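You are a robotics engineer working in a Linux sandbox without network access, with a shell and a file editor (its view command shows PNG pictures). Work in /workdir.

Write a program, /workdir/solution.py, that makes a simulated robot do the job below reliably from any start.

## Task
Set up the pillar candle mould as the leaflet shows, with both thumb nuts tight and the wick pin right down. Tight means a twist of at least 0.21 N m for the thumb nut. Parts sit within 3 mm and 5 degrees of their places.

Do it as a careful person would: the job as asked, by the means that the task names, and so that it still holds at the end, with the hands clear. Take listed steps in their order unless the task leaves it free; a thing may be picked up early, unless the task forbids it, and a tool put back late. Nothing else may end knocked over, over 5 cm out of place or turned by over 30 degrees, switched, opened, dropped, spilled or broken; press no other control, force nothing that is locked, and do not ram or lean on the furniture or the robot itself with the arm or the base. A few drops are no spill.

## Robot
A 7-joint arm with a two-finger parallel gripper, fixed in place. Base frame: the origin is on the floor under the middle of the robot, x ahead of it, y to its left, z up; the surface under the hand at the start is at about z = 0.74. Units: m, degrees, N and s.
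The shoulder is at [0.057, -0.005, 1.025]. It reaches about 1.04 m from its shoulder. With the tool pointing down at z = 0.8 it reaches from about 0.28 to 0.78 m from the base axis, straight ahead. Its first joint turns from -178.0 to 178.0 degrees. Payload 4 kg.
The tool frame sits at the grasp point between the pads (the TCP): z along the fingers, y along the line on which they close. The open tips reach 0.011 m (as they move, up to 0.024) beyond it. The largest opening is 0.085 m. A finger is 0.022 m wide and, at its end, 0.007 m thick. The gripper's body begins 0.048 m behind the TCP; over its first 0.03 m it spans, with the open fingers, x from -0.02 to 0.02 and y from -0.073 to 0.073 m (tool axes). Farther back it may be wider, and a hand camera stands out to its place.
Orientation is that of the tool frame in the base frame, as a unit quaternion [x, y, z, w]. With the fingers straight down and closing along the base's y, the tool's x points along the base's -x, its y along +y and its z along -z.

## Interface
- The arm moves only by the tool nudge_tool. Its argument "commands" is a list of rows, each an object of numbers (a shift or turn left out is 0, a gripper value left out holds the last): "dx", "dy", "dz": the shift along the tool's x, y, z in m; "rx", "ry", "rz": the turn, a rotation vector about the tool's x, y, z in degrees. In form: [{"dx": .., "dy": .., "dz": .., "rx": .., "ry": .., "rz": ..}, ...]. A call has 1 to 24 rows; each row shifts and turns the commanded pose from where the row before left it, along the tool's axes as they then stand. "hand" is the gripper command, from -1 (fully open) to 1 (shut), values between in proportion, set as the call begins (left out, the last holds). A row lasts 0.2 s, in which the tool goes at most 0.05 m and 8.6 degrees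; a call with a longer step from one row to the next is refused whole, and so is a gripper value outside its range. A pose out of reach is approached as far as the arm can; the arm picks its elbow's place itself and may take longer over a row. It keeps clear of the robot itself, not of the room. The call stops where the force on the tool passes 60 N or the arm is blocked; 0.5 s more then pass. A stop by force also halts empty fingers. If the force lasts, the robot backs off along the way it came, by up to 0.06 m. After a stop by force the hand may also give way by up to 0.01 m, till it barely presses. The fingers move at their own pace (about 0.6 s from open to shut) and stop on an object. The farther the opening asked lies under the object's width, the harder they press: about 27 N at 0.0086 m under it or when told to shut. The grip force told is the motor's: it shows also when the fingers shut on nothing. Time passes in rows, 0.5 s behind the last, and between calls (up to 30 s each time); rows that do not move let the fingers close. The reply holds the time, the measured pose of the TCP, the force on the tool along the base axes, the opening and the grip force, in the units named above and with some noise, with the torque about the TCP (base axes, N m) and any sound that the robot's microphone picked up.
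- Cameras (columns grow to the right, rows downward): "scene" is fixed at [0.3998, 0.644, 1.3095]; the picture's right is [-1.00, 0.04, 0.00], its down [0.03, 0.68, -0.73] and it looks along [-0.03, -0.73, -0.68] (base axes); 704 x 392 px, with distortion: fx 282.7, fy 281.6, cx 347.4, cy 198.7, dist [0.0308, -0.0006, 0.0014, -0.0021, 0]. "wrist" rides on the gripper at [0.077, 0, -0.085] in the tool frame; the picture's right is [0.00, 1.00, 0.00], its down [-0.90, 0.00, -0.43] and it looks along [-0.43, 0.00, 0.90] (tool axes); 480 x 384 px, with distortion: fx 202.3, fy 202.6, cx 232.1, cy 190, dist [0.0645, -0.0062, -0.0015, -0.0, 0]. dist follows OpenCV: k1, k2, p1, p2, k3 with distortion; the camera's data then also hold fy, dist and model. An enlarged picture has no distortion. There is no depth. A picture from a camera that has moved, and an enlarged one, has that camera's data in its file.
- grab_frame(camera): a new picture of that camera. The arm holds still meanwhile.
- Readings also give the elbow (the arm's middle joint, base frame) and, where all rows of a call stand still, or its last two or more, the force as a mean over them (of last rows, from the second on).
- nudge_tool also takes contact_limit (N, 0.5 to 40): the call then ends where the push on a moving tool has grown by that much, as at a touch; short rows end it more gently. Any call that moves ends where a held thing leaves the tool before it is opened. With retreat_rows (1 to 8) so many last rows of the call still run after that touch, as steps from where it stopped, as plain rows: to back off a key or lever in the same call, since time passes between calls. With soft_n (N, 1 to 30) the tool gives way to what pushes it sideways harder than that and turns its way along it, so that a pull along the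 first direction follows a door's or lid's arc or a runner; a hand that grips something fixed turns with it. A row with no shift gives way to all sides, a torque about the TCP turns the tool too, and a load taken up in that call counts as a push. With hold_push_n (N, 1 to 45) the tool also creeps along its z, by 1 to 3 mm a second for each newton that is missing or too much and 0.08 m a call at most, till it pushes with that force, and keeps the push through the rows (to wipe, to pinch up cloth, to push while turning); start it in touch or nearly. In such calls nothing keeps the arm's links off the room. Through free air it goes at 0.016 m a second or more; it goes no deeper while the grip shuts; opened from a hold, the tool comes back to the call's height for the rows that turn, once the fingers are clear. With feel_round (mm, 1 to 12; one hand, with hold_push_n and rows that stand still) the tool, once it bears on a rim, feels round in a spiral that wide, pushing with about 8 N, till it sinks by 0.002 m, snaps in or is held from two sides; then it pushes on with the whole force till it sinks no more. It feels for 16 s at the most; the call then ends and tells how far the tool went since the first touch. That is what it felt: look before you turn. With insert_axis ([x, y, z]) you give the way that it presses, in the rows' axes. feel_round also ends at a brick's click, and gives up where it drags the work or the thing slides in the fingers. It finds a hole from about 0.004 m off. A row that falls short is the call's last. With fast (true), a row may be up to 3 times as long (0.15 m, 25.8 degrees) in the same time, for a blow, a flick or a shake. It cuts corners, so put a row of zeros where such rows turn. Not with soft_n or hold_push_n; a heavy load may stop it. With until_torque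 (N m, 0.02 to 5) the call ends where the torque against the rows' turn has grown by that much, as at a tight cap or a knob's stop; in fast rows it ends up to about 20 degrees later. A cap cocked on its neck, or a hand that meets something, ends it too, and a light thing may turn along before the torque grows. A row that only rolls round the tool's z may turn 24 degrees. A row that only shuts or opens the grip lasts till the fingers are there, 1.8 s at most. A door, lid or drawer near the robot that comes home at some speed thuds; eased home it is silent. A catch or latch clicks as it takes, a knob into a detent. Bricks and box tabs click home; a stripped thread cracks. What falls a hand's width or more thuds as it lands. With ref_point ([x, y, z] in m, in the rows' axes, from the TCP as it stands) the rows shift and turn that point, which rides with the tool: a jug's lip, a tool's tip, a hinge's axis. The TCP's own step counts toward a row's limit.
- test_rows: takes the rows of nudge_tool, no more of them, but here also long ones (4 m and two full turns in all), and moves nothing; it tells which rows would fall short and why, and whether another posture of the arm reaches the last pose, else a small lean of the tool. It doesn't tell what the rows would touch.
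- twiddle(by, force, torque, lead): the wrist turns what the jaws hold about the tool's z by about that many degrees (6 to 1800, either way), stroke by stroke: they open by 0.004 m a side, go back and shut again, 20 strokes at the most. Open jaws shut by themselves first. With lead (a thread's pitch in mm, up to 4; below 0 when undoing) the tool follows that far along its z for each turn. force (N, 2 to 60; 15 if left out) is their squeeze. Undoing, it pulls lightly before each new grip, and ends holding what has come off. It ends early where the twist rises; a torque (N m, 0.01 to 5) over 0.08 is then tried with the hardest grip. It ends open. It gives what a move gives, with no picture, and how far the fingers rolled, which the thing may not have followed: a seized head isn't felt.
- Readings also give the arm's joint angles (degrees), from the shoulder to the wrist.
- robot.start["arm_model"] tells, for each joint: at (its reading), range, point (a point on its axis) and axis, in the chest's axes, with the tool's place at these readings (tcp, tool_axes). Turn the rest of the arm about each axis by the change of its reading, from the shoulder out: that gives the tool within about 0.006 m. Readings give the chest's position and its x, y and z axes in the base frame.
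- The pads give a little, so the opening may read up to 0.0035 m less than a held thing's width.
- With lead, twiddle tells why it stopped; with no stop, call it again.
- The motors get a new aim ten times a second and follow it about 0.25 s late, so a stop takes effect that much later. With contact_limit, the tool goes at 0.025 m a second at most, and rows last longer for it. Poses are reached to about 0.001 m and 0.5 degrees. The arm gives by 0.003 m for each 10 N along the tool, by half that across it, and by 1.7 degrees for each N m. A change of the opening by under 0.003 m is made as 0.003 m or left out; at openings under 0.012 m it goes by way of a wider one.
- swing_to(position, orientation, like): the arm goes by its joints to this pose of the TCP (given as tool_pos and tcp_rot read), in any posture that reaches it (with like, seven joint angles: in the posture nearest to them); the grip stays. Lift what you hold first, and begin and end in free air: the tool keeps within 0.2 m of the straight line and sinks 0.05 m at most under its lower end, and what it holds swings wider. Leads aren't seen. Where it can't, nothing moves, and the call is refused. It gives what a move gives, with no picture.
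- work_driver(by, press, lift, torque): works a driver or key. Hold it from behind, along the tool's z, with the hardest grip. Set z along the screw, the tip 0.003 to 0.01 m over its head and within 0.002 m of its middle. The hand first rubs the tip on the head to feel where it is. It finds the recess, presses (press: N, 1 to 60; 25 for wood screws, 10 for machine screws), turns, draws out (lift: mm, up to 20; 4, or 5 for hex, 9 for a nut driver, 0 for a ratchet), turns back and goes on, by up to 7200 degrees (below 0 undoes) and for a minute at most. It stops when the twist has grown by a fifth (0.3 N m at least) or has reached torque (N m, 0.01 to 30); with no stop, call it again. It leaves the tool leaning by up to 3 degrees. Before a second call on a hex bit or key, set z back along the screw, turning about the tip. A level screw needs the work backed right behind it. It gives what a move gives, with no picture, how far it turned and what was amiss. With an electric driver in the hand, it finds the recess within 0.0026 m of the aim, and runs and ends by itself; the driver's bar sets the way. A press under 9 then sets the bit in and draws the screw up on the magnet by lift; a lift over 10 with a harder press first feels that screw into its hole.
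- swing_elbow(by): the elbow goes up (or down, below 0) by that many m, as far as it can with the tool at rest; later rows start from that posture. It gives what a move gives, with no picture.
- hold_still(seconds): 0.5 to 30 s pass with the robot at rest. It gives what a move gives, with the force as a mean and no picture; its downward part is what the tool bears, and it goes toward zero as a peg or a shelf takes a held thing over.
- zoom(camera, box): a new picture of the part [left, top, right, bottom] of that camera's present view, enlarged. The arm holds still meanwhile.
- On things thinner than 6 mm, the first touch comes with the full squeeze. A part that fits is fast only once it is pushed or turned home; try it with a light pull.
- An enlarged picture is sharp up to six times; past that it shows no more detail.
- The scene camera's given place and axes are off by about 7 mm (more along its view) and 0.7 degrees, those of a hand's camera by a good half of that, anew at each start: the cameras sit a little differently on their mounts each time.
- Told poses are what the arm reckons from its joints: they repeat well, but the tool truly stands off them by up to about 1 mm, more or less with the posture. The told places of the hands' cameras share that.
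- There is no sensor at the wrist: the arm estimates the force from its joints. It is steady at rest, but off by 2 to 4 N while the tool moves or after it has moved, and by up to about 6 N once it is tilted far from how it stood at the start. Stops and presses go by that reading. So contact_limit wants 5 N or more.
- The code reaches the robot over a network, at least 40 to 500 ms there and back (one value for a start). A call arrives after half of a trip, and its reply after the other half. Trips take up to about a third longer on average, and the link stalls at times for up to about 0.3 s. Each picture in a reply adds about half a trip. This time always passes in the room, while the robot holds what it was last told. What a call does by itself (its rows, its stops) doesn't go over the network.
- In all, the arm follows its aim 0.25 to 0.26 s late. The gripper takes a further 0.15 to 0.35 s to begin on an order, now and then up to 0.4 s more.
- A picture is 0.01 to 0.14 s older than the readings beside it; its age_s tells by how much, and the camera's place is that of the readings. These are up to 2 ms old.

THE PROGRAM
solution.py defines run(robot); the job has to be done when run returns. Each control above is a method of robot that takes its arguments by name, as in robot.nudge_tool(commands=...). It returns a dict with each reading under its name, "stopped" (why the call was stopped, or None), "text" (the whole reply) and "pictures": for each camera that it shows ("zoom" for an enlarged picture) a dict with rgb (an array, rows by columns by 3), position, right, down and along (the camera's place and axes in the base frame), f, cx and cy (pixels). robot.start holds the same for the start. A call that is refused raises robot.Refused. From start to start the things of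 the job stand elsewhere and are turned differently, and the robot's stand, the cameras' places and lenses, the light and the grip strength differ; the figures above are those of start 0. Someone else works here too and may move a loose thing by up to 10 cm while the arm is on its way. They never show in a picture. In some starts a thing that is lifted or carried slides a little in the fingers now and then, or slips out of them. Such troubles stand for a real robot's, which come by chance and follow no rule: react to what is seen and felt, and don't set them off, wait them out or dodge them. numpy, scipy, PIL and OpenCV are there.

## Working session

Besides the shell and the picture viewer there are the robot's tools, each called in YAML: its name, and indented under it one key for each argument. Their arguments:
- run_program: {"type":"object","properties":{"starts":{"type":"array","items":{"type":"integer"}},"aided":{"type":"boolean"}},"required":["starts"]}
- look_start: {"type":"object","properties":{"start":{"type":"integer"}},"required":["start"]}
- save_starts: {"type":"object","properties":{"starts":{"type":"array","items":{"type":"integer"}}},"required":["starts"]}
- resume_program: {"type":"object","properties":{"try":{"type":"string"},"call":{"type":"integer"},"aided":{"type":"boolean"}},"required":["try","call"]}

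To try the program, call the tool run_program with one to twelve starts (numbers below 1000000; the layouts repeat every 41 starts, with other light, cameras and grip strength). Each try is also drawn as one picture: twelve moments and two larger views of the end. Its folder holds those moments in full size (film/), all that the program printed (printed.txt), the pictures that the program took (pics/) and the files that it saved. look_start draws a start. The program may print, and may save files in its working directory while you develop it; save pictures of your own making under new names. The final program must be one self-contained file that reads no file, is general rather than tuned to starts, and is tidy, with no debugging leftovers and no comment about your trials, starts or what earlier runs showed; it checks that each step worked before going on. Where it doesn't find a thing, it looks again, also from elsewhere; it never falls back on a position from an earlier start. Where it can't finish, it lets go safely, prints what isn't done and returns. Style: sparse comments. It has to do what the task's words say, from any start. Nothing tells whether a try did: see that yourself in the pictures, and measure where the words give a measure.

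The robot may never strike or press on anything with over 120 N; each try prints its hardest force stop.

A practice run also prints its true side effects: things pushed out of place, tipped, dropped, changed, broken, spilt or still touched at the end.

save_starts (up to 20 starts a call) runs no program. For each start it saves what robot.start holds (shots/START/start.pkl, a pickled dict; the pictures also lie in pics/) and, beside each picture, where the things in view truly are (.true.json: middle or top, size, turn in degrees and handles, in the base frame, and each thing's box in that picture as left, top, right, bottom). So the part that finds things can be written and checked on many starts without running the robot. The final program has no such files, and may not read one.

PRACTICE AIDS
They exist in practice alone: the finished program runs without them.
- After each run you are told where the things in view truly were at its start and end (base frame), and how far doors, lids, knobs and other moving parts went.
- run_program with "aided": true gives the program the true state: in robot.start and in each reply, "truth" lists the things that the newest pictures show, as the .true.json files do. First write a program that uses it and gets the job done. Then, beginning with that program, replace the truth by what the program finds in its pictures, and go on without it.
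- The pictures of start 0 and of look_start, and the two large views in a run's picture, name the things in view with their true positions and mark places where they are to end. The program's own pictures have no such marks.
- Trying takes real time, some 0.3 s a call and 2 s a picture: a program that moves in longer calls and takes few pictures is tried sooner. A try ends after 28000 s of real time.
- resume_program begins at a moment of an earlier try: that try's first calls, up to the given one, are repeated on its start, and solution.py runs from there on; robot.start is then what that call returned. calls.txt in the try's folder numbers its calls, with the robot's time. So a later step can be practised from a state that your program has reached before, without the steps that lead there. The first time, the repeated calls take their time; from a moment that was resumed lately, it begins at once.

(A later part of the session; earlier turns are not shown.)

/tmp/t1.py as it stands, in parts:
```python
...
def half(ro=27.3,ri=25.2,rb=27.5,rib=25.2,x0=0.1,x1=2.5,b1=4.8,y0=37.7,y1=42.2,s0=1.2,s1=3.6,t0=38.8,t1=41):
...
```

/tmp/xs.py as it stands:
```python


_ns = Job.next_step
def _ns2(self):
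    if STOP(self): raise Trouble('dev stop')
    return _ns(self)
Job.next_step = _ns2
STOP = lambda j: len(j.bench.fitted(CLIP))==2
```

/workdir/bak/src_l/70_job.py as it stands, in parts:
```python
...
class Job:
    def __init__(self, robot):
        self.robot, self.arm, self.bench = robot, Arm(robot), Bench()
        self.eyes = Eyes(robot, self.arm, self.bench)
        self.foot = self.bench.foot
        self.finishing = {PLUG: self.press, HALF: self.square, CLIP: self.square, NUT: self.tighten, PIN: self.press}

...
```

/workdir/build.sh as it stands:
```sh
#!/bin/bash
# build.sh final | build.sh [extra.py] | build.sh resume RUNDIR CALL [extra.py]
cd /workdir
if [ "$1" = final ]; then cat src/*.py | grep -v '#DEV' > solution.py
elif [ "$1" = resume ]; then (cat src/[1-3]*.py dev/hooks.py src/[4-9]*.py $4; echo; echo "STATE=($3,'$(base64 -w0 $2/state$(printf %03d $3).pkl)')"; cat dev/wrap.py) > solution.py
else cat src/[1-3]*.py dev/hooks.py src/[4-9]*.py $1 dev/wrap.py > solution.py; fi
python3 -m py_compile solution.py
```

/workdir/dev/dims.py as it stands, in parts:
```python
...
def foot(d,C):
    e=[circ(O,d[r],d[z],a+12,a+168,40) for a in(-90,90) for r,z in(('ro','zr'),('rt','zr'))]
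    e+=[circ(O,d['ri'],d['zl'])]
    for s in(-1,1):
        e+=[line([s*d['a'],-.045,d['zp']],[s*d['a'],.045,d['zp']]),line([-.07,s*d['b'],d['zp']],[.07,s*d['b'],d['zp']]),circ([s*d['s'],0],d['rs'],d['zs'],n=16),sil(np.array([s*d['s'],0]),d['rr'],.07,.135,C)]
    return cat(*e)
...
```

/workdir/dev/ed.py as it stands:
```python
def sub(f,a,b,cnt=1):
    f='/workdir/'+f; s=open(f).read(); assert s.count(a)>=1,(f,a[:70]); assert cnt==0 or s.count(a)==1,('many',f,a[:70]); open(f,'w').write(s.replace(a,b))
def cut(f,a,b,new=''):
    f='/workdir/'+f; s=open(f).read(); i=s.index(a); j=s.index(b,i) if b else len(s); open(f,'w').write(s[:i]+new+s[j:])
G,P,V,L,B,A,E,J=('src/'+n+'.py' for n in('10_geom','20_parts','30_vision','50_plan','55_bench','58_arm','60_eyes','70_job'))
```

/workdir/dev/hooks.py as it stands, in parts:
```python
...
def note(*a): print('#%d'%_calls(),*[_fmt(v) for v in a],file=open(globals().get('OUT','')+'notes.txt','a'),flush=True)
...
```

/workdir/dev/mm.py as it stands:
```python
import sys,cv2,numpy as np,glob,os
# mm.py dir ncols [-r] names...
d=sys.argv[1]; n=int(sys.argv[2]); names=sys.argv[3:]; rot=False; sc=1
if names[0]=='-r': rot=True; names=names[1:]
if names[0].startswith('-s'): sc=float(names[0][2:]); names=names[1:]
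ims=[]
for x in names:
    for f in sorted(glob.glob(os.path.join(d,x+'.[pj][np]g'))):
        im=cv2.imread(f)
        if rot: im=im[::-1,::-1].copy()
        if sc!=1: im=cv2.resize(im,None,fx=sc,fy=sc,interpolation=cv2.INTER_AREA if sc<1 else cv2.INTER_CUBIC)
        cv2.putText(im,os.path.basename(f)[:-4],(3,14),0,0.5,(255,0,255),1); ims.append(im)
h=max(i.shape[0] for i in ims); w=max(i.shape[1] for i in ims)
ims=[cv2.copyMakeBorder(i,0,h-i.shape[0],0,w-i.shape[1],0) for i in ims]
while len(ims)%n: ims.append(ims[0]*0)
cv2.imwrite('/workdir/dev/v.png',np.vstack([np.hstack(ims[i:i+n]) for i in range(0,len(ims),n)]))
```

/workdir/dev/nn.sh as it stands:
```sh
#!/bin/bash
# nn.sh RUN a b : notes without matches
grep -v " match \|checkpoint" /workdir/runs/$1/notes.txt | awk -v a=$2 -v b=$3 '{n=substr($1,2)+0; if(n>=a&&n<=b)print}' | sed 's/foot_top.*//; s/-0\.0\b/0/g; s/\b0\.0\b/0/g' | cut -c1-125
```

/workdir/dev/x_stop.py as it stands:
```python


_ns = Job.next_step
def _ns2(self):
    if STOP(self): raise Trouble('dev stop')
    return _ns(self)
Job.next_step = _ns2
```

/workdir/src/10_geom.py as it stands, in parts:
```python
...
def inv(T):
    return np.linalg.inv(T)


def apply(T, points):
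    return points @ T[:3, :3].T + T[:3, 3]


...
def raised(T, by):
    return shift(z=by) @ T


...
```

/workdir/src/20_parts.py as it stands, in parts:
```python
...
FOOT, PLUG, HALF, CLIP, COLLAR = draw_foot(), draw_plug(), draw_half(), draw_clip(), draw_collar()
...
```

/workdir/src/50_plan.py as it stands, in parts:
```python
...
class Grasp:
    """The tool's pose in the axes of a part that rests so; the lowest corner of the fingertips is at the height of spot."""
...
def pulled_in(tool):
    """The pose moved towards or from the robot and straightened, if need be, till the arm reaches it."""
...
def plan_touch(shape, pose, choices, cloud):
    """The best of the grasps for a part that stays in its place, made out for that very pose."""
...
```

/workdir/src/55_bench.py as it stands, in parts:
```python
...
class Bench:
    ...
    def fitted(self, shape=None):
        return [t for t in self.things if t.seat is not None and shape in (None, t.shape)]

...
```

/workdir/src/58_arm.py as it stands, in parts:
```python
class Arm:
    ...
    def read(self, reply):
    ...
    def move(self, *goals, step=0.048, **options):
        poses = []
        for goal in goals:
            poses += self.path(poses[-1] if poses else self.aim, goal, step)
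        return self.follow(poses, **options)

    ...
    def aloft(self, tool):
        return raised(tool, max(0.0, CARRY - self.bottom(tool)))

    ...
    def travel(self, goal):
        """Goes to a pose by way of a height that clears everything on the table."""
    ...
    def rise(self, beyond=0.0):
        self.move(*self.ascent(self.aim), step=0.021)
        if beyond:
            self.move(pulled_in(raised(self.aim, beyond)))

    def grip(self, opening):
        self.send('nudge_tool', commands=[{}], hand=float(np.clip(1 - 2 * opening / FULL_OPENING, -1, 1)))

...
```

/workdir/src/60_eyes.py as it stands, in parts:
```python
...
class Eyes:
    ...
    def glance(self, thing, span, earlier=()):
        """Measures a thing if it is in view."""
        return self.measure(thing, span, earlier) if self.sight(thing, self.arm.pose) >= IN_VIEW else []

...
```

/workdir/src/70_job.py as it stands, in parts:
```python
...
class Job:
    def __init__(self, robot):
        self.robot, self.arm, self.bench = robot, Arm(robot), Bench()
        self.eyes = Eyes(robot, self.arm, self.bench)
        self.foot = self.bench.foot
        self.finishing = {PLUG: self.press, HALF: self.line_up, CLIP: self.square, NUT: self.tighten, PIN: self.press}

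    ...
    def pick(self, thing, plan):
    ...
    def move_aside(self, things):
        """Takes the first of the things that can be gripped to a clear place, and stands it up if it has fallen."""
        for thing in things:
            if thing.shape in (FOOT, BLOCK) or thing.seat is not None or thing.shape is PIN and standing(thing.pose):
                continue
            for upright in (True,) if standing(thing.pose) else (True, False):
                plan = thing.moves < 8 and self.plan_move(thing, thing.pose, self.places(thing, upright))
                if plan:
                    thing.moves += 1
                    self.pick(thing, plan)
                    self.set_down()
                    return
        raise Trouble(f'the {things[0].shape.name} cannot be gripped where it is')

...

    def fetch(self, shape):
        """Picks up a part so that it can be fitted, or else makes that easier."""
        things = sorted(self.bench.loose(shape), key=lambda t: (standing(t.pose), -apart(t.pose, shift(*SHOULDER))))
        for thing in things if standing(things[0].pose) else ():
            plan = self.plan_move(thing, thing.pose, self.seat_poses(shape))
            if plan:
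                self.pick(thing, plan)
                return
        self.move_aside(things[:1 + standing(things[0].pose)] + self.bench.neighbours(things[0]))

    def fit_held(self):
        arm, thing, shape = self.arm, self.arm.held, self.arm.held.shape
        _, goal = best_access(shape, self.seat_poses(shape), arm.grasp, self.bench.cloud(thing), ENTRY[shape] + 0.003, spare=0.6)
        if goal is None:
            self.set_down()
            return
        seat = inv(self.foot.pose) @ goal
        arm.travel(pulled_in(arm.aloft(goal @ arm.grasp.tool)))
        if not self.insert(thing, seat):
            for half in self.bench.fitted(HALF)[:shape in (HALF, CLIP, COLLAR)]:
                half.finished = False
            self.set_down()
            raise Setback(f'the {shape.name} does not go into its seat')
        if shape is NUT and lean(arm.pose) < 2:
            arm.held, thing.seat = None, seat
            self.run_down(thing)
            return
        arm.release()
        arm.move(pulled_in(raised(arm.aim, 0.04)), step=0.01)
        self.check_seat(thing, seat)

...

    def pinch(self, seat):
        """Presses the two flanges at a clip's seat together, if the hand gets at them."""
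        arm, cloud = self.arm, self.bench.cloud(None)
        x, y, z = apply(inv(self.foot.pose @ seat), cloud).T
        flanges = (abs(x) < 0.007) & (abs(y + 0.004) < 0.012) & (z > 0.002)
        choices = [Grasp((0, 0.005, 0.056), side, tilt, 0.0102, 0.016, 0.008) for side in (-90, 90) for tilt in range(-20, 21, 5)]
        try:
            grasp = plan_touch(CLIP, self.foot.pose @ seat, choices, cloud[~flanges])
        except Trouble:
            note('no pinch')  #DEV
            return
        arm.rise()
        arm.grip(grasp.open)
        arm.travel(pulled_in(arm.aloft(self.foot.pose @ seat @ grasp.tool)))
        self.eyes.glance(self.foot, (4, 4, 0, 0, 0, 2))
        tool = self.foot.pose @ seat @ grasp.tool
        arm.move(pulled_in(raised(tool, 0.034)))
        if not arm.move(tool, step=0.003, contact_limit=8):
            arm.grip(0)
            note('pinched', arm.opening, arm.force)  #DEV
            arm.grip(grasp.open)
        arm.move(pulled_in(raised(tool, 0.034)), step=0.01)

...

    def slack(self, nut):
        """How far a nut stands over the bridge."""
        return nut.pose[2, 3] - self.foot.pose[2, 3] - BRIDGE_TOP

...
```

```bash
cd /workdir && dev/nn.sh 041_start68 0 300 | cut -c1-130 | grep -v "stopped stopped"
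```

```text
#74 o1 see foot q0.91 n361 d <-0.7 -0.2 0|0 0 0.1> 
#75 o2 see half q0.68 n178 d <-0.7 1.2 0|0 0 4.3> 
#75 misfit half <-0.7 0.1 0|0 0 4.3>
#78 o3 see half q0.67 n194 d <0.3 0.7 0|0 0 0> 
#80 o4 see half q0.63 n179 d <-0.2 -0.5 0|0 0 0> 
#82 down [-0.2 -0.2 0.9]mm [2.0 1.4 -0.3]
#83 grip 0.0055 [1.7 0.1 1.0]
#87 o5 see foot q0.88 n360 d <0.9 -0.2 0|0 0 0> 
#88 o6 see half q0.54 n175 d <0.1 -0.3 0|0 0 0.9> 
#88 o7 freer half q0.57 n176 d <0 -0.3 1.3|0 0 0.8> 
#88 misfit half <0.1 -0.6 0|0 0 0.9>
#88 plan half 2.79
#91 o8 see half q0.53 n232 d <0.4 -0.3 0|0 0 -0.2> 
#91 o9 freer half q0.55 n232 d <0.6 -0.2 0.9|0 0 -0.2> 
#93 o10 see half q0.71 n253 d <-0.3 1.1 0|0 0 0> 
#93 o11 own half q0.53 n487 d <-0.3 1.0 0|0 0 0.1> 
#93 o12 rival half q0.12 n415 d <7.0 -5.0 0|0 0 -8.9> 
#95 down [0.1 0.3 0.1]mm [-0.7 0.2 2.2]
#96 grip 0.006 [-0.3 0 2.2]
#97 o13 held half q0.63 n188 d <0.2 1.3 0|0 0 0.7> 
#100 o14 held half q0.74 n190 d <0 0 0|0.7 0.1 0.3> 
#100 o15 held half q0.76 n193 d <0.1 0 -0.2|0.8 0.1 0.3> 
#101 o16 see foot q0.80 n316 d <0.2 1.2 0|0 0 -0.4> 
#103 o17 held half q0.80 n195 d <0 0 -0.1|0.3 0 0.2> 
#103 o18 held half q0.79 n195 d <0 0 -0.2|0.3 0 0.2> 
#107 in 0 0 7 [0.6 0.5 -0.1]mm [2.1 -0.7 7.1]
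#110 o19 see half q0.77 n233 d <0.8 0.4 0|0 0 0> 
#110 seated half <0.8 0.4 0|0 0 0>
#114 o20 see foot q0.95 n318 d <-0.6 -0.6 0|0 0 0.4> 
#117 pinched 0.0096 [1.0 0.3 0.5]
#123 o21 see foot q0.79 n339 d <-0.5 1.0 0|0 0 0> 
#126 pinched 0.0096 [1.3 2.3 0.6]
#130 o22 see foot q0.89 n284 d <0.7 -1.4 0|0 0 0> 
#131 o23 see half q0.74 n173 d <0.9 -0.7 0|0 0 0.6> 
#131 misfit half <0.9 -0.8 0|0 0 0.6>
#133 o24 see foot q0.95 n277 d <0 0.1 0|0 0 0> 
#134 o25 see half q0.75 n173 d <1.0 -0.6 0|0 0 -1.3> 
#134 misfit half <1.0 -0.3 0|0 0 -1.3>
#134 plan clip inf
#134 plan clip 2.96
#137 o26 see clip q0.86 n111 d <-1.1 -0.8 0|0 0 -0.2> 
#139 o27 see clip q0.76 n118 d <0.2 0.8 0|0 0 0> 
#141 down [-0.3 0 0.8]mm [0.4 0.3 1.3]
#142 grip 0.018 [0.4 0.4 1.4]
#143 o28 held clip q0.84 n89 d <-0.3 -0.1 0|0 0 0.2> 
#147 o29 held clip q0.77 n90 d <0 -0.1 -0.2|0 0.1 -0.1> 
#147 o30 held clip q0.82 n90 d <-1.1 0 1.2|0.1 0.6 0> 
#148 o31 see foot q0.70 n375 d <-0.3 0.2 0|0 0 -0.2> 
#149 o32 see half q0.60 n122 d <0.8 0.5 0|0 0 0.7> 
#149 o33 freer half q0.58 n126 d <0.6 -0.1 0.7|0 0 0.5> 
#149 o34 see half q0.65 n122 d <0.8 -0.4 0|0 0 -1.0> 
#151 o35 held clip q0.77 n89 d <0 0 0|-0.1 -0.1 0.1> 
#151 o36 held clip q0.80 n90 d <-1.1 0 1.4|-0.2 0.4 0> 
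#154 in 0 0 7 [0.7 0.3 0.4]mm [-0.3 0.6 6.5]
#157 o37 see clip q0.70 n97 d <0.5 -0.1 0|0 0 -0.9> 
#157 seated clip <0.5 -0.1 0|0 0 -0.9>
#157 plan clip inf
#157 plan clip 5.33
#161 o38 see clip q0.82 n97 d <-1.3 -0.1 0|0 0 0.7> 
#163 o39 see clip q0.68 n105 d <0.7 0.7 0|0 0 0.2> 
#163 o40 own clip q0.57 n201 d <0.4 0 -0.6|0 0 0.2> 
#163 o41 rival clip q0.34 n192 d <-2.6 2.2 -0.2|0 0 0.6> 
#165 down [-0.5 -0.2 0.7]mm [-0.4 -0.1 1.6]
#166 grip 0.018 [-0.4 -0.2 1.7]
#167 o42 held clip q0.65 n80 d <-0.3 0.1 0|0 0 -0.6> 
#169 plan clip 2.96
#171 o43 held clip q0.75 n82 d <0 0 0.5|0.2 -0.2 0.1> 
#171 o44 held clip q0.79 n82 d <0.7 0 -1.0|0.3 -0.4 0> 
#173 set down <0 -0.3 0.3|-0.1 0.2 -0.2> [0.9 0.3 1.7]
#176 plan clip 2.96
#180 o45 see clip q0.83 n116 d <0 0 0|0 0 -0.7> 
#182 o46 see clip q0.73 n136 d <0.1 -0.3 0|0 0 0> 
#182 o47 own clip q0.71 n252 d <0 0.1 -0.6|0 0 -0.1> 
#182 o48 rival clip q0.54 n226 d <-0.1 0.1 -0.2|0 0 0.1> 
#184 down [0.7 0.3 0.3]mm [0.8 1.0 0.3]
#185 grip 0.018 [0.3 1.3 0.7]
#186 o49 held clip q0.57 n114 d <-0.4 -0.4 0|0 0 0.6> 
#190 o50 held clip q0.72 n115 d <0 0 -0.1|-0.4 0 0> 
#190 o51 held clip q0.73 n114 d <-0.8 0 0.9|-0.5 0.4 -0.1> 
#191 o52 see foot q0.93 n323 d <-0.9 -0.4 0|0 0 0.1> 
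#192 o53 see half q0.71 n176 d <0.6 -0.1 0|0 0 0> 
#192 o54 see half q0.72 n188 d <0.8 -0.5 0|0 0 -1.5> 
#194 o55 held clip q0.75 n114 d <0 0 0|-0.1 0 0> 
#194 o56 held clip q0.74 n115 d <-0.6 0 0.7|-0.2 0.3 0> 
#196 in 0 0 7 [-0.6 0.1 83.9]mm [1.0 1.0 0.7]
#199 in 1.1 0 7 [-0.1 0 83.7]mm [1.3 0.7 0.9]
#202 in -1.1 0 7 [-0.3 -0.4 83.8]mm [1.3 0.4 0.5]
#205 in 0 1.4 7 [-0.4 0.3 83.6]mm [0.1 0.8 1.1]
#208 in 0 -1.4 7 [-0.7 0.2 83.7]mm [0.6 0.6 0.8]
#212 o57 held clip q0.74 n115 d <0 0 0|0.2 0 0> 
#212 o58 held clip q0.71 n113 d <-0.6 -0.1 0.6|0.1 0.3 -0.1> 
#213 o59 see foot q0.87 n318 d <0.9 0.7 0|0 0 0> 
#214 o60 see half q0.67 n177 d <0.8 0 0|0 0 -1.0> 
#214 o61 see half q0.66 n183 d <0.9 -0.5 0|0 0 -1.3> 
#216 o62 held clip q0.75 n115 d <0 0 0|0 0 0> 
#216 o63 held clip q0.74 n115 d <-0.7 0 0.8|0 0.3 -0.1> 
#218 in 0 0 7 [-0.3 1.1 83.9]mm [2.4 0.6 0.6]
#221 in 1.1 0 7 [0 -0.5 83.9]mm [0.9 1.1 -0.4]
#224 in -1.1 0 7 [-0.5 -0.1 83.7]mm [-0.4 1.3 1.7]
#227 in 0 1.4 7 [0.3 0.2 83.8]mm [-0.2 0.8 0.9]
#230 in 0 -1.4 7 [-0.2 0.7 83.9]mm [-0.2 -1.3 1.3]
#233 plan clip 2.96
#236 o64 held clip q0.78 n113 d <0 -0.1 0|0.1 0 -0.2> 
#236 o65 held clip q0.74 n116 d <-1.0 0 1.2|0.1 0.4 -0.1> 
#238 set down <0.2 0.3 -0.2|0.1 0 0> [1.5 1.3 1.1]
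#241 SETBACK the clip does not go into its seat
#244 o66 see foot q0.90 n320 d <0 -0.1 0|0 0 0.1> 
#247 pinched 0.0096 [1.2 1.2 1.5]
#251 o67 see foot q0.95 n263 d <0.2 -0.3 0|0 0 0> 
#252 o68 see half q0.68 n169 d <1.0 -0.1 0|0 0 -1.1> 
#252 misfit half <1.0 0.2 0|0 0 -1.1>
#254 o69 see foot q0.97 n269 d <0.3 0.3 0|0 0 0> 
#255 o70 see half q0.72 n169 d <0.1 -0.4 0|0 0 -0.3> 
#255 misfit half <0.1 -0.3 0|0 0 -0.3>
#255 plan clip 2.96
#259 o71 see clip q0.84 n115 d <0.3 0.3 0|0 0 0.3> 
#261 o72 see clip q0.74 n136 d <0.2 -0.2 0|0 0 0> 
#261 o73 own clip q0.73 n252 d <0.1 0.1 -0.4|0 0 -0.1> 
#261 o74 rival clip q0.53 n225 d <-0.1 0 -0.3|0 0 0.1> 
#263 down [-0.4 -0.2 0.8]mm [0.9 0.5 0.3]
#264 grip 0.018 [1.0 0.9 0.7]
#265 o75 held clip q0.70 n111 d <0.1 0.1 0|0 0 -0.6> 
#268 SETBACK the clip slipped out of the fingers
#270 o76 see clip q0.14 n119 d <-2.3 5.7 0|0 0 4.4> 
#270 o77 freer clip q0.14 n113 d <-2.7 4.0 0|0 0 0.4> 
#279 o78 found clip q0.86 n651 d <-0.3 -0.1 0.8|0 0 0.4> 
#281 o79 see clip q0.80 n165 d <-0.3 0.6 0|0 0 -0.1> 
#281 plan clip inf
#281 plan clip 0.625
#284 o80 see clip q0.90 n147 d <0.6 -0.7 0|0 0 -0.1> 
#286 o81 see clip q0.80 n157 d <-0.8 0.3 0|0 0 0.1> 
#288 down [0.6 0.3 1.1]mm [1.4 0.5 1.4]
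#289 grip 0.018 [1.5 0.1 1.8]
#290 o82 held clip q0.81 n134 d <0.3 -0.1 0|0.1 0.1 0.3> 
#292 plan clip inf
#292 plan clip 5.63
#294 o83 held clip q0.76 n133 d <0 0 -0.2|0 0.2 -0.1> 
#294 o84 held clip q0.77 n133 d <-0.2 0 0.3|0 -0.1 -0.1> 
#296 set down <0.7 -1.1 -0.2|-0.1 -0.1 0> [1.2 0.2 1.4]
#299 plan clip 5.63
```

```bash
cd /workdir && python3 dev/mm.py runs/041_start68 3 o021 o023 o025 o053 o068 o070
```

```text
(no output)
```

View /workdir/dev/v.png

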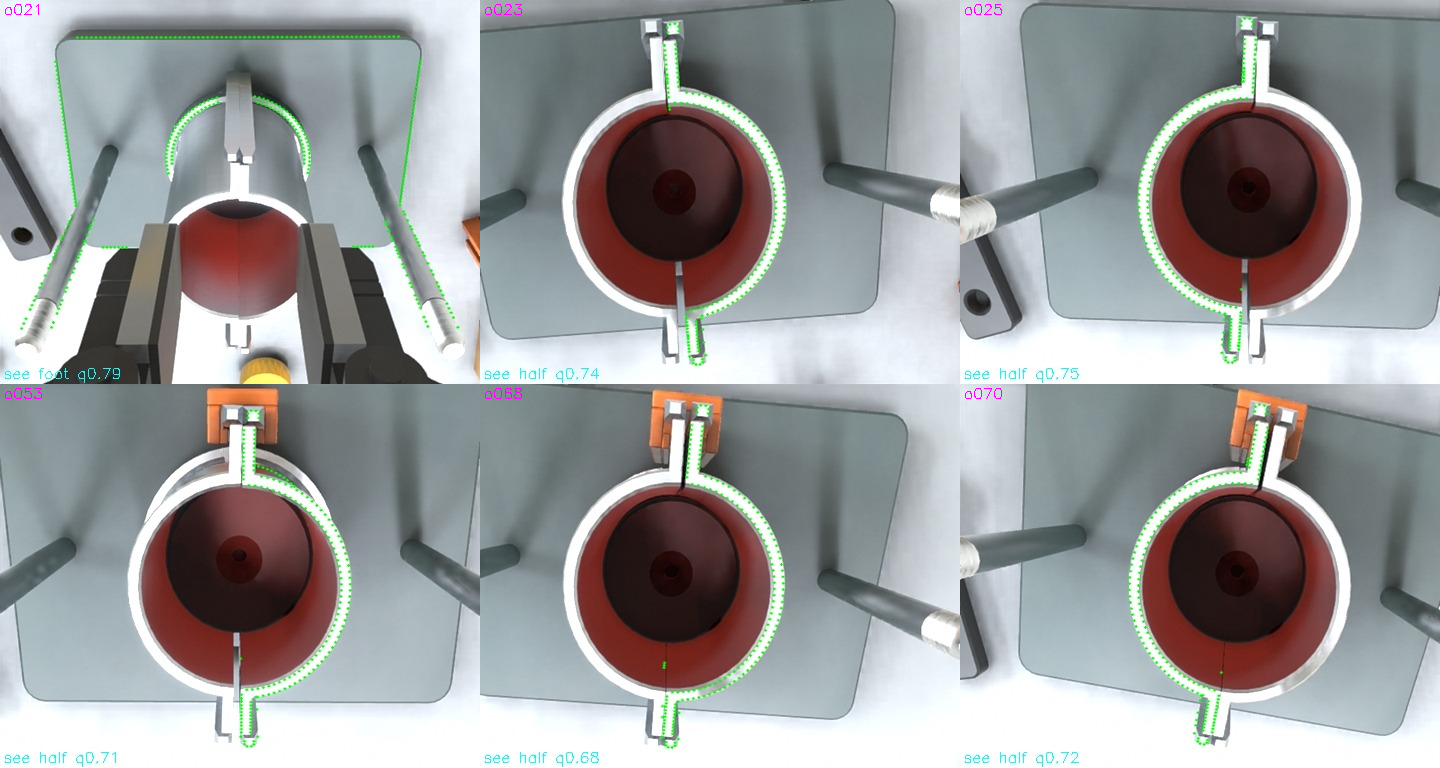

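```bash
cd /workdir && cat > /tmp/e.py <<'EOF'
exec(open('/workdir/dev/ed.py').read())
sub(J,"HALF: self.line_up, CLIP","HALF: self.square, CLIP")
sub(J,"""            for half in self.bench.fitted(HALF)[:shape in (HALF, CLIP, COLLAR)]:
                half.finished = False
""","""            for half in self.bench.fitted(HALF) if shape in (HALF, CLIP, COLLAR) else ():
                half.finished = False
""")
cut(J,"    def pinch(self, seat):","    def slack(self, nut):")
sub(J,"""    def fetch(self, shape):""",'''    def close_seam(self, seat):
        """Draws the two flanges at a clip's seat together, if the hand gets at them; a squeeze would lever the far seam open."""
        arm, cloud = self.arm, self.bench.cloud(None)
        x, y, z = apply(inv(self.foot.pose @ seat), cloud).T
        flanges = (abs(x) < 0.007) & (abs(y + 0.004) < 0.012) & (z > 0.002)
        choices = [Grasp((0, 0.005, 0.056), side, tilt, 0.0102, 0.016, 0.008) for side in (-90, 90) for tilt in range(-20, 21, 5)]
        try:
            grasp = plan_touch(CLIP, self.foot.pose @ seat, choices, cloud[~flanges])
        except Trouble:
            note('no pinch')  #DEV
            return
        arm.rise()
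        arm.grip(grasp.open)
        arm.travel(pulled_in(arm.aloft(self.foot.pose @ seat @ grasp.tool)))
        self.eyes.glance(self.foot, (4, 4, 0, 0, 0, 2))
        tool = self.foot.pose @ seat @ grasp.tool
        arm.move(pulled_in(raised(tool, 0.034)))
        if not arm.move(tool, step=0.003, contact_limit=8):
            arm.grip(grasp.width)
            note('pinched', arm.opening, arm.force)  #DEV
            arm.grip(grasp.open)
        arm.move(pulled_in(raised(tool, 0.034)), step=0.01)

    def fetch(self, shape):''')
sub(J,"""            if plan:
                self.pick(thing, plan)
                return
        self.move_aside""","""            if plan:
                if shape is CLIP:
                    self.close_seam(inv(self.foot.pose) @ plan[2])
                self.pick(thing, plan)
                return
        self.move_aside""")
EOF
python3 /tmp/e.py; ls runs/041_start68/state* | head; (cat dev/x_stop.py; echo "STOP = lambda j: len(j.bench.fitted(COLLAR))==1") > /tmp/xs.py; ./build.sh resume runs/039_start68 72 /tmp/xs.py
```

```text
runs/041_start68/state072.pkl
runs/041_start68/state088.pkl
runs/041_start68/state098.pkl
runs/041_start68/state110.pkl
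runs/041_start68/state134.pkl
runs/041_start68/state144.pkl
runs/041_start68/state157.pkl
runs/041_start68/state176.pkl
runs/041_start68/state187.pkl
runs/041_start68/state241.pkl
```

resume_program:
  try: "039_start68"
  call: 72

```text
start 68: the program ran to its end; ended at 480 s after 199 calls; force stops 0; side effects: none; picture: runs/042_start68/film.png
truly, at the start (base frame, m): mould foot middle [0.583, 0.154, 0.81], turned -6.0 degrees; mould plug middle [0.611, 0.352, 0.751], turned -82.0 degrees; mould half middle [0.723, 0.305, 0.78], turned -154.0 degrees; mould clip middle [0.704, 0.087, 0.77], turned -77.0 degrees; mould half middle [0.746, 0.163, 0.78], turned -15.0 degrees; mould clip middle [0.626, 0.044, 0.77], turned -129.0 degrees; pouring collar middle [0.537, 0.32, 0.75], turned -93.0 degrees; mould bridge middle [0.457, 0.174, 0.751], turned -79.0 degrees; wick pin middle [0.739, 0.014, 0.81], turned -91.0 degrees; thumb nut middle [0.412, 0.023, 0.748], turned 5.0 degrees; thumb nut middle [0.584, -0.002, 0.748], turned 69.0 degrees; pin block middle [0.74, 0.013, 0.76], turned -91.0 degrees
truly, at the end (base frame, m): mould foot middle [0.583, 0.154, 0.81], turned -6.0 degrees; mould plug middle [0.584, 0.154, 0.767], turned -118.0 degrees; mould half middle [0.569, 0.156, 0.8], turned 175.0 degrees; mould clip middle [0.58, 0.114, 0.786], turned 175.0 degrees; mould half middle [0.597, 0.153, 0.8], turned -5.0 degrees; mould clip middle [0.587, 0.195, 0.786], turned -7.0 degrees; pouring collar middle [0.583, 0.154, 0.843], turned -117.0 degrees; mould bridge middle [0.457, 0.174, 0.751], turned -79.0 degrees; wick pin middle [0.739, 0.014, 0.81], turned -91.0 degrees; thumb nut middle [0.412, 0.023, 0.748],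 turned 5.0 degrees; thumb nut middle [0.584, -0.002, 0.748], turned 69.0 degrees; pin block middle [0.74, 0.013, 0.76], turned -91.0 degrees; leaflet middle [0.928, 0.097, 0.873], turned -98.0 degrees
Trying again: the half is not where it was.
Trying again: the collar slipped out of the fingers.
Traceback (most recent call last):
  File "solution.py", line 2043, in run
    job.assemble()
    ~~~~~~~~~~~~^^
  File "solution.py", line 2006, in assemble
    if not self.next_step():
           ~~~~~~~~~~~~~~^^
  File "solution.py", line 2053, in _ns2
    if STOP(self): raise Trouble('dev stop')
                   ^^^^^^^^^^^^^^^^^^^^^^^^^
<run_path>.Trouble: dev stop
Stopped: dev stop. Not done: nut, nut, pin, bridge.
```

```bash
cd /workdir && dev/nn.sh 042_start68 0 300 | cut -c1-130 | grep -v "stopped stopped\|held"
```

```text
#74 o1 see foot q0.90 n360 d <-0.5 -0.2 0|0 0 0.1> 
#75 o2 see half q0.75 n178 d <-0.6 1.2 0|0 0 4.4> 
#75 misfit half <-0.6 0.2 0|0 0 4.4>
#78 o3 see half q0.52 n200 d <-0.2 0.3 0|0 0 0> 
#78 o4 freer half q0.53 n198 d <-0.2 0.2 0.3|0 0 0> 
#80 o5 see half q0.63 n181 d <0 0.6 0|0 0 0> 
#82 down [0 -0.1 1.0]mm [1.3 1.6 0.1]
#83 grip 0.0055 [0.7 1.8 0.5]
#87 o6 see foot q0.88 n360 d <0.8 -0.5 0|0 0 0> 
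#88 o7 see half q0.75 n175 d <-0.1 -0.2 0|0 0 -0.9> 
#88 misfit half <-0.1 0 0|0 0 -0.9>
#88 plan half 2.79
#91 o8 see half q0.51 n232 d <0.4 1.2 0|0 0 0> 
#91 o9 freer half q0.52 n233 d <0.5 1.2 0.4|0 0 0> 
#91 o10 own half q0.50 n232 d <0.4 1.2 0.1|0 0 0> 
#91 o11 rival half q0.10 n221 d <6.5 -4.6 0.1|0 0 -3.1> 
#91 SETBACK the half is not where it was
#93 o12 see half q0.55 n251 d <0.1 0.7 0|0 0 -0.1> 
#93 o13 freer half q0.58 n251 d <0 0.7 0.5|0 0 -0.1> 
#102 o14 found half q0.67 n1125 d <0.3 0.3 0|0 0 -0.5> 
#104 o15 see half q0.67 n252 d <-0.4 0.3 0|0 0 0.2> 
#104 o16 freer half q0.77 n252 d <-0.7 -0.4 1.5|0 0 0.1> 
#104 plan half 6.31
#108 o17 see half q0.63 n200 d <0.2 0.8 0|0 0 -0.2> 
#108 o18 freer half q0.65 n202 d <0.3 0.8 0.6|0 0 -0.2> 
#110 o19 see half q0.67 n188 d <0.4 -0.4 0|0 0 -0.2> 
#110 o20 freer half q0.67 n188 d <0.4 -0.5 -0.2|0 0 -0.2> 
#110 o21 own half q0.60 n390 d <0.2 -0.2 0.1|0 0 -0.3> 
#110 o22 rival half q0.08 n337 d <-4.5 5.9 0|0 0 5.1> 
#112 down [-0.1 0.2 0.8]mm [0.8 0.4 1.7]
#113 grip 0.0065 [1.1 0.2 2.0]
#118 o29 see foot q0.83 n282 d <-0.5 0.9 0|0 0 0.1> 
#124 in 0 0 7 [0.5 -0.3 -2.0]mm [0.7 -0.8 5.9]
#127 o32 see half q0.75 n171 d <0.3 -0.4 0|0 0 -2.0> 
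#127 seated half <0.3 0.1 0|0 0 -2.0>
#129 o33 see foot q0.94 n280 d <-0.6 0.2 0|0 0 0> 
#130 o34 see half q0.75 n163 d <-0.1 -0.2 0|0 0 -1.7> 
#130 misfit half <-0.1 0.2 0|0 0 -1.7>
#130 plan clip inf
#130 plan clip 2.96
#133 o35 see foot q0.67 n349 d <0.3 0.2 0|0 0 -0.1> 
#136 pinched 0.0101 [1.4 0.4 0.1]
#142 o36 see clip q0.83 n111 d <-1.1 -0.5 0|0 0 -0.4> 
#144 o37 see clip q0.81 n118 d <0.6 0.4 0|0 0 0> 
#146 down [-0.1 0.2 0.6]mm [1.2 0.8 1.1]
#147 grip 0.018 [1.2 1.1 1.0]
#153 o41 see foot q0.67 n383 d <-0.2 -0.1 0|0 0 0> 
#154 o42 see half q0.63 n127 d <0.1 0.4 0|0 0 0.2> 
#154 o43 see half q0.69 n120 d <0.5 -0.6 0|0 0 0> 
#159 in 0 0 7 [-0.4 0.4 0.1]mm [1.6 0.5 6.4]
#162 o46 see clip q0.69 n99 d <-0.9 0.8 0|0 0 -1.2> 
#162 seated clip <-0.9 0.8 0|0 0 -1.2>
#162 plan clip inf
#162 plan clip 5.54
#166 o47 see clip q0.73 n97 d <-1.5 0.7 0|0 0 0.8> 
#168 o48 see clip q0.71 n103 d <0.8 -0.1 0|0 0 0> 
#168 o49 own clip q0.62 n200 d <0.5 0 0.1|0 0 0> 
#168 o50 rival clip q0.36 n198 d <2.8 3.6 0|0 0 0> 
#170 down [-0.4 0.4 0.7]mm [-1.0 -0.1 1.1]
#171 grip 0.018 [-1.0 -0.1 1.1]
#174 plan clip 2.96
#178 set down <-0.3 -0.1 -0.8|-0.1 -0.2 -0.1> [0.6 -0.3 2.1]
#181 plan clip 2.96
#184 o54 see foot q0.88 n318 d <-0.5 0.9 0|0 0 -0.1> 
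#187 pinched 0.0101 [2.5 1.2 0.8]
#193 o55 see clip q0.81 n116 d <0.2 0.8 0|0 0 0> 
#195 o56 see clip q0.75 n136 d <0 -0.7 0|0 0 0.1> 
#197 down [-0.4 -0.3 0.3]mm [-0.1 1.1 0.6]
#198 grip 0.018 [-0.2 1.0 0.8]
#204 o60 see foot q0.90 n327 d <0.4 -1.0 0|0 0 0.1> 
#205 o61 see half q0.68 n178 d <0.1 0.2 0|0 0 0.2> 
#205 o62 see half q0.72 n179 d <0.5 -0.3 0|0 0 0.1> 
#210 in 0 0 7 [-0.2 0 2.0]mm [1.1 1.6 -0.1]
#211 in 0 0 16 [-0.3 -0.2 2.0]mm [1.3 1.0 8.6]
#216 o65 see clip q0.86 n96 d <-0.5 -0.9 0|0 0 0.3> 
#216 seated clip <-0.5 -0.9 0|0 0 0.3>
#218 o66 see foot q0.92 n260 d <0 -0.2 0|0 0 0> 
#219 o67 see clip q0.66 n72 d <-0.9 -0.6 0|0 0 0.2> 
#219 misfit clip <-0.9 -0.6 0|0 0 0.2>
#221 o68 see foot q0.89 n260 d <0.3 -0.2 0|0 0 0> 
#223 o69 see clip q0.81 n88 d <-0.9 0.3 0|0 0 -0.8> 
#223 misfit clip <-0.9 0.3 0|0 0 -0.8>
#223 plan collar 3.63
#226 o70 see collar q0.94 n331 d <-0.6 0.9 0|0 0 0> 
#228 o71 see collar q0.79 n330 d <0.4 0.1 0|0 0 0> 
#230 down [0.2 -0.2 0.4]mm [0.2 0.5 -0.2]
#231 grip 0.0569 [1.4 0.5 0.5]
#235 SETBACK the collar slipped out of the fingers
#237 o73 see collar q0.09 n296 d <5.2 4.0 0|0 0 0> 
#237 o74 freer collar q0.11 n297 d <5.0 5.9 -0.7|0 0 0> 
#246 o75 found collar q0.79 n1715 d <-3.0 3.5 0|0 0 0> 
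#248 o76 see collar q0.92 n330 d <0.5 0.6 0|0 0 0> 
#248 plan collar 3.63
#251 o77 see collar q0.93 n330 d <-1.1 0 0|0 0 0> 
#253 o78 see collar q0.89 n330 d <0.4 0 0|0 0 0> 
#255 down [-0.3 0 1.2]mm [1.0 0.4 0.1]
#256 grip 0.0559 [1.1 0.4 0.1]
#261 o82 see foot q0.77 n300 d <0.9 0.5 0|0 0 0.6> 
#262 o83 see half q0.55 n170 d <0.4 0 0|0 0 -0.1> 
#262 o84 freer half q0.56 n170 d <0.5 0.1 0.4|0 0 -0.1> 
#262 o85 see half q0.56 n131 d <0.1 -0.3 0|0 0 -0.2> 
#262 o86 freer half q0.56 n131 d <0.1 -0.2 -0.2|0 0 -0.2> 
#266 in 0 0 7 [0.2 -0.2 0.1]mm [1.1 -0.5 6.1]
#269 o89 see collar q0.79 n333 d <0.4 -0.1 0|0 0 0> 
#269 seated collar <0.4 -0.1 0|0 0 0>
```

```bash
cd /workdir && python3 dev/mm.py runs/042_start68 3 o003 o008 o012 o016 o083 o085; cat src/30_vision.py
```

```text
SIGHT_STEPS = np.r_[1.2:12:1.2, 12:60:2, 60:300:3] * MM


class View:
    """A picture, with the tool's pose and opening and the camera's pose in the tool's axes."""

    def __init__(self, picture, tool, opening, camera):
        self.image = picture['rgb'].astype(np.float32)
        self.size = np.array(self.image.shape[1::-1])
        self.focal, self.centre = picture['f'], np.array([picture['cx'], picture['cy']])
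        self.eye, self.axes = apply(tool, camera[:3, 3]), tool[:3, :3] @ camera[:3, :3]
        self.tool, self.hand = tool, draw_hand(opening)
        self.fields = {}

    def project(self, P):
        d = (P - self.eye) @ self.axes
        return self.focal * d[..., :2] / np.maximum(d[..., 2:], 1e-3) + self.centre

    def shows(self, pixels, border=3):
        return ((pixels > border) & (pixels < self.size - 1 - border)).all(-1)

    def pixel_size(self, point):
        return max((point - self.eye) @ self.axes[:, 2], 0.02) / self.focal

    def field(self, scale):
        """Edge directions as doubled-angle vectors of length up to 1, in the picture shrunk by scale."""
        if scale not in self.fields:
            image = cv2.resize(self.image, None, fx=1 / scale, fy=1 / scale, interpolation=cv2.INTER_AREA)
            self.fields[scale] = edge_field(image)
        return self.fields[scale]

    def chroma(self):
        """Logarithms of red and blue over green, with the colour cast taken off."""
        logs = np.log(cv2.GaussianBlur(self.image, (0, 0), 0.8) + 6)
        chroma = logs[..., [0, 2]] - logs[..., 1:2]
        grey = chroma[(norm(chroma) < 0.12) & (logs[..., 1] > 4.2)]
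        return chroma - (np.median(grey, 0) if len(grey) > 2000 else 0)


def sample(image, pixels):
    flat = pixels.reshape(-1, pixels.shape[-2], 2).astype(np.float32)
    values = cv2.remap(image, flat, None, cv2.INTER_LINEAR, borderMode=cv2.BORDER_CONSTANT)
    return values.reshape(pixels.shape[:-1] + image.shape[2:])


def edge_field(image):
    smooth = cv2.GaussianBlur(image, (0, 0), 0.7)
    gx, gy = (cv2.Sobel(smooth, cv2.CV_32F, *order) / 8 for order in ((1, 0), (0, 1)))
    power = (gx * gx + gy * gy).mean(-1)
    field = np.stack([(gx * gx - gy * gy).mean(-1), 2 * (gx * gy).mean(-1)], -1)
    return cv2.GaussianBlur(field / (power + 12)[..., None], (0, 0), 0.7)


def doubled_normals(directions):
    x, y = directions[..., 0], directions[..., 1]
    return np.stack([y * y - x * x, -2 * x * y], -1) / (x * x + y * y + 1e-18)[..., None]


def likeness(chroma, shape):
    return np.exp(-(norm(chroma - np.float32(shape.colour[:2])) / shape.colour[2]) ** 4)


def unhidden(points, eye, solid, place, margin):
    """Which points the eye sees past a solid; place takes both into the solid's axes."""
    rays, lengths = eye - points, norm(eye - points)[:, None]
    along = points[:, None] + rays[:, None] * np.minimum(SIGHT_STEPS / lengths, 1)[..., None]
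    return (solid.distance(apply(place, along)) > margin).all(1)


def visible_edges(shape, pose, view, others=()):
    """The edge points and tangents, in the part's axes, that nothing known hides; foreshortened edges are thinned."""
    eye = apply(inv(pose), view.eye)
    points, tangents = shape.edges(eye)
    broadside = norm(np.cross(eye - points, tangents)) / norm(eye - points)
    keep = view.shows(view.project(apply(pose, points))) & (broadside > 0.2 + 0.65 * (np.arange(len(points)) * 0.618 % 1))
    margins = 0.35 * np.gradient(SIGHT_STEPS)
    for solid, place, margin in [(shape, pose, -0.3 * MM), (view.hand, view.tool, MM)] + [(s, T, margins) for s, T in others]:
        keep[keep] = unhidden(points[keep], eye, solid, inv(place) @ pose, margin)
    return points[keep], tangents[keep]


def top_view(shape, rest):
    """A part from above: its level edges as (height, points, tangents), and points on its coloured faces."""
    eye = apply(inv(rest), np.array([0, 0, 1.0]))
    points, tangents = shape.edges(eye)
    if standing(rest):
        levels, face, band = shape.levels, shape.face, 0.4 * MM
    else:
        seen = unhidden(points, eye, shape, np.eye(4), -0.3 * MM)
        points, tangents = apply(rest, points[seen]), tangents[seen] @ rest[:3, :3].T
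        heights, counts = np.unique(np.round(points[:, 2] / 0.004) * 0.004, return_counts=True)
        levels, band = [heights[i] for i in np.argsort(-counts)[:3]], 2 * MM
        face = apply(rest, shape.skin()[unhidden(shape.skin(), eye, shape, np.eye(4), 0.2 * MM)])
    groups = [(z, (abs(tangents[:, 2]) < 0.3) & (abs(points[:, 2] - z) < band)) for z in levels]
    return [(z, points[chosen], tangents[chosen]) for z, chosen in groups], face


def level_frame(shape, pose):
    """Level axes at a part's middle, with x along its axis if it lies."""
    x, y = pose[:2, 2 if lean(pose) > 45 else 0]
    return shift(*apply(pose, shape.middle())) @ turn('z', np.degrees(np.arctan2(y, x)))


def nearest_edges(view, points, tangents, reach):
    """For projected edge points: where the picture has an edge within reach pixels, its normal, and if it has."""
    pixels = view.project(points)
    along = view.project(points + 1e-4 * tangents) - pixels
    along /= norm(along)[:, None] + 1e-12
    normals = along[:, ::-1] * [-1, 1]
    offsets = np.arange(-reach - 3, reach + 3.1, 0.5)
    line = pixels[:, None] + normals[:, None] * offsets[:, None]
    profiles = [sample(view.image, line + side * along[:, None]) for side in (-1.5, 0, 1.5)]
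    slope = 2 * norm(gaussian_filter1d(sum(profiles) / 3, 1.6, axis=1, order=1))
    sideways = gaussian_filter1d(norm(profiles[2] - profiles[0]) / 3, 1.6, axis=1)
    peak = (slope >= np.roll(slope, 1, 1)) & (slope > np.roll(slope, -1, 1)) & (slope > 3) & (slope > 1.8 * sideways)
    merit = np.sqrt(slope) * np.exp(-(offsets / reach) ** 2) * (peak & (abs(offsets) <= reach) & view.shows(line, 2))
    best, rows = np.clip(merit.argmax(1), 1, len(offsets) - 2), np.arange(len(points))
    a, b, c = (slope[rows, best + k] for k in (-1, 0, 1))
    found = offsets[best] + 0.5 * np.clip(0.5 * (a - c) / (a - 2 * b + c - 1e-9), -1, 1)
    return pixels + normals * found[:, None], normals, merit.max(1) > 0


def edge_scores(view, scale, poses, points, tangents):
    """For each pose, how well the edge points lie along edges of the picture shrunk by scale."""
    both = np.stack([points, points + 1e-4 * tangents])
    pixels, ahead = view.project(both[:, None] @ poses[:, :3, :3].transpose(0, 2, 1) + poses[:, None, :3, 3])
    return (sample(view.field(scale), (pixels + 0.5) / scale - 0.5) * doubled_normals(ahead - pixels)).sum((1, 2))


def descend(residuals, x, sigma, softness):
    """Robust Gauss-Newton steps; sigma is how far each unknown is expected to lie from zero."""
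    free = np.flatnonzero(sigma)
    for _ in range(3):
        r = residuals(x)
        J = np.stack([(residuals(x + 1e-3 * sigma * (np.arange(len(x)) == i)) - r) / 1e-3 for i in free], 1)
        weights = 0.3 / (1 + (r / softness) ** 2)
        step = np.linalg.solve(J.T @ (J * weights[:, None]) + np.eye(len(free)), J.T @ (weights * r) + x[free] / sigma[free])
        x = x.copy()
        x[free] -= step * sigma[free]
    return x


class Fit:
    """Fits a part to views. span is how far it may lie from the guess: mm along and degrees about the axes of pivot."""

    def __init__(self, shape, guess, views, span, others=(), pivot=None):
        self.shape, self.guess, self.views, self.others = shape, guess, views, others
        self.pivot = guess if pivot is None else pivot
        self.span = np.r_[np.array(span[:3]) * MM, np.radians(span[3:])]
        self.quality, self.count, self.pose = 0.0, 0, guess
        edges = self.edges(guess)
        if sum(len(points) for _, points, _ in edges) >= 20:
            scale, starts = self.search(edges)
            self.quality, self.count, self.pose = max((self.refine(x, scale) for x in starts), key=lambda r: r[0])

    def rated(self, rival):
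        """The quality, cut down if the fit has fewer edges to show for it than its rival."""
        return self.quality * min(1.0, self.count / (0.9 * rival.count + 1))

    def tint(self):
        """How much of the fitted part's surface has its colour in the views."""
        shape, shares = self.shape, []
        for view in self.views:
            points = shape.skin()[unhidden(shape.skin(), apply(inv(self.pose), view.eye), shape, np.eye(4), 0.2 * MM)]
            pixels = view.project(apply(self.pose, points))
            shares += list(likeness(sample(view.chroma, pixels), shape)[view.shows(pixels)])
        return sum(shares) / (len(shares) + 1)

    def poses(self, deltas):
        return self.pivot @ twists(deltas) @ inv(self.pivot) @ self.guess

    def edges(self, pose):
        edges = [(view, *visible_edges(self.shape, pose, view, self.others)) for view in self.views]
        return [entry for entry in edges if len(entry[1])]

    def search(self, edges):
        local = apply(inv(self.pivot) @ self.guess, np.vstack([points for _, points, _ in edges]))
        levers = np.r_[1, 1, 1, [np.sqrt((np.delete(local, i, 1) ** 2).sum(1).mean()) for i in range(3)]]
        pixel = np.median([view.pixel_size(apply(self.guess, points.mean(0))) for view, points, _ in edges])
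        for scale in (1, 1.5, 2, 3, 4, 6, 8, 12, 20, 32, 48):
            counts = np.round(self.span * levers / (1.8 * pixel * scale)).astype(int)
            if np.prod(2 * counts + 1) <= 5000:
                break
        grid = np.array(list(itertools.product(*(np.linspace(-s, s, 2 * n + 1) if n else [0.0] for s, n in zip(self.span, counts)))))
        stride = 1 + len(local) // 250
        scores = np.concatenate([sum(edge_scores(view, scale, poses, points[::stride], tangents[::stride]) for view, points, tangents in edges)
                                 for poses in np.array_split(self.poses(grid), 1 + len(grid) // 200)])
        starts = []
        for _ in range(3):
            starts.append(grid[scores.argmax()])
            scores[norm((grid - starts[-1]) * levers) < 3.2 * pixel * scale] = -np.inf
            if not np.isfinite(scores).any():
                break
        if self.shape is HALF and self.span[5] > 0.03:
            # One edge of a thin flange is easily taken for the other.
            starts += [starts[0] + [0, 0, 0, 0, 0, a] for a in (-0.06, 0.06)]
        return scale, starts

    def refine(self, x, scale):
        for index, reach in enumerate((2 * scale + 2, scale + 2, 3, 2.5)):
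            pose = self.poses(x)[0]
            if index % 2 == 0:
                edges = self.edges(pose)
            if not edges:
                return 0.0, 0, self.guess
            seen = [nearest_edges(view, apply(pose, points), tangents @ pose[:3, :3].T, reach)
                    for view, points, tangents in edges]

            def residuals(delta):
                T = self.poses(delta)[0]
                return np.concatenate([((view.project(apply(T, points)) - at) * normals).sum(1)[ok]
                                       for (view, points, _), (at, normals, ok) in zip(edges, seen)])
            x = descend(residuals, x, self.span / 2, max(0.6, reach / 4))
        count = sum(len(points) for _, points, _ in edges)
        return np.exp(-(residuals(x) / 1.5) ** 2).sum() / max(count, 20), count, self.poses(x)[0]


class Plan:
    """Views merged into plans of the table at the heights of the parts' tops."""

    STEP = 1.25 * MM

    def __init__(self, views, low, high):
        self.views, self.layers = views, {}
        xs, ys = (np.arange(a, b, self.STEP) for a, b in zip(low, high))
        self.grid = np.stack(np.meshgrid(xs, ys), -1)

    def merge(self, z, measure, channels):
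        """The sum of what measure makes of each view at a height, and the number of views that show each cell."""
        total, count = (np.zeros(self.grid.shape[:2] + (n,), np.float32) for n in (channels, 1))
        for view in self.views:
            coarse = view.shows(view.project(np.insert(self.grid[::8, ::8], 2, TABLE + z, -1)), -20)
            if coarse.any():
                window = tuple(slice(8 * max(i.min() - 1, 0), 8 * i.max() + 9) for i in np.nonzero(coarse))
                pixels = view.project(np.insert(self.grid[window], 2, TABLE + z, -1))
                inside = cv2.erode(view.shows(pixels, 1).astype(np.float32), np.ones((7, 7)))[..., None]
                total[window] += measure(view, pixels) * inside
                count[window] += inside
        return total, count

    def layer(self, z):
        if z not in self.layers:
            field, count = self.merge(z, lambda view, pixels: edge_field(sample(cv2.GaussianBlur(view.image, (0, 0), 0.6), pixels)), 2)
            self.layers[z] = field / (count + 0.3)
        return self.layers[z]

    def tint(self, shape, z):
        tint, count = self.merge(z, lambda view, pixels: likeness(sample(view.chroma, pixels), shape)[..., None], 1)
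        return (tint / np.maximum(count, 1))[..., 0]

    def stamp(self, points, values, radius):
        """A template with the values at the points."""
        image = np.zeros((2 * radius + 1, 2 * radius + 1) + values.shape[1:], np.float32)
        cells = np.round(points[:, :2] / self.STEP).astype(int) + radius
        np.add.at(image, (cells[:, 1], cells[:, 0]), values)
        return image

    def leaflet(self):
        """The leaflet's pose; its lower edge is the longest step from the table up to white."""
        points = np.dstack([self.grid, np.full(self.grid.shape[:2], TABLE)])[:, self.grid[0, :, 0] > 0.55]
        step, count = 0, 0.1
        for view in self.views:
            grey = np.log(cv2.GaussianBlur(view.image, (0, 0), 2).mean(-1) + 6)
            near, far = (view.project(points + [x, 0, 0]) for x in (-0.005, 0.005))
            inside = view.shows(near) & view.shows(far)
            step, count = step + np.clip(sample(grey, far) - sample(grey, near), -0.25, 0.25) * inside, count + inside
        line = np.outer(np.arange(-0.21, 0.21, self.STEP), [0, 1, 0])

        def scores(yaw):
            template = self.stamp(apply(turn('z', yaw), line), np.ones(len(line)), 170)
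            return cv2.filter2D(np.float32(step / count), -1, template, borderType=cv2.BORDER_CONSTANT)
        yaw = max(range(-30, 31), key=lambda a: scores(a).max())
        return shift(*points.reshape(-1, 3)[scores(yaw).argmax()]) @ turn('z', yaw) @ turn('y', 30)

    def candidates(self, shape, rest, height=0.0):
        """The likeliest poses of a part that rests in this way at this height, as (score, pose), best first."""
        groups, face = top_view(shape, rest)
        radius = int(norm(apply(rest, shape.skin())[:, :2]).max() / self.STEP) + 4
        total = sum(len(points) for _, points, _ in groups)
        tint = self.tint(shape, groups[0][0] + height)
        best, yaws = np.full_like(tint, -1), np.zeros_like(tint)
        for yaw in np.arange(0, max(shape.period, 1) if lean(rest) < 45 else 360, min(20, 200 / radius)):
            R = turn('z', yaw)
            score = 0
            for z, points, tangents in groups:
                template = self.stamp(apply(R, points), doubled_normals(apply(R, tangents)), radius)
                for channel in range(2):
                    score += cv2.filter2D(self.layer(z + height)[..., channel], -1, template[..., channel]) / total
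            template = self.stamp(apply(R, face), np.ones(len(face)) / len(face), radius)
            score = score * (0.1 + cv2.filter2D(tint, -1, template))
            yaws[score > best] = yaw
            best = np.maximum(best, score)
        poses = []
        for _ in range(4):
            cell = np.unravel_index(best.argmax(), best.shape)
            poses.append((best[cell], shift(*self.grid[cell], TABLE + height) @ turn('z', yaws[cell]) @ rest))
            best[norm(self.grid - self.grid[cell]) < 0.018] = -1
        return poses
```

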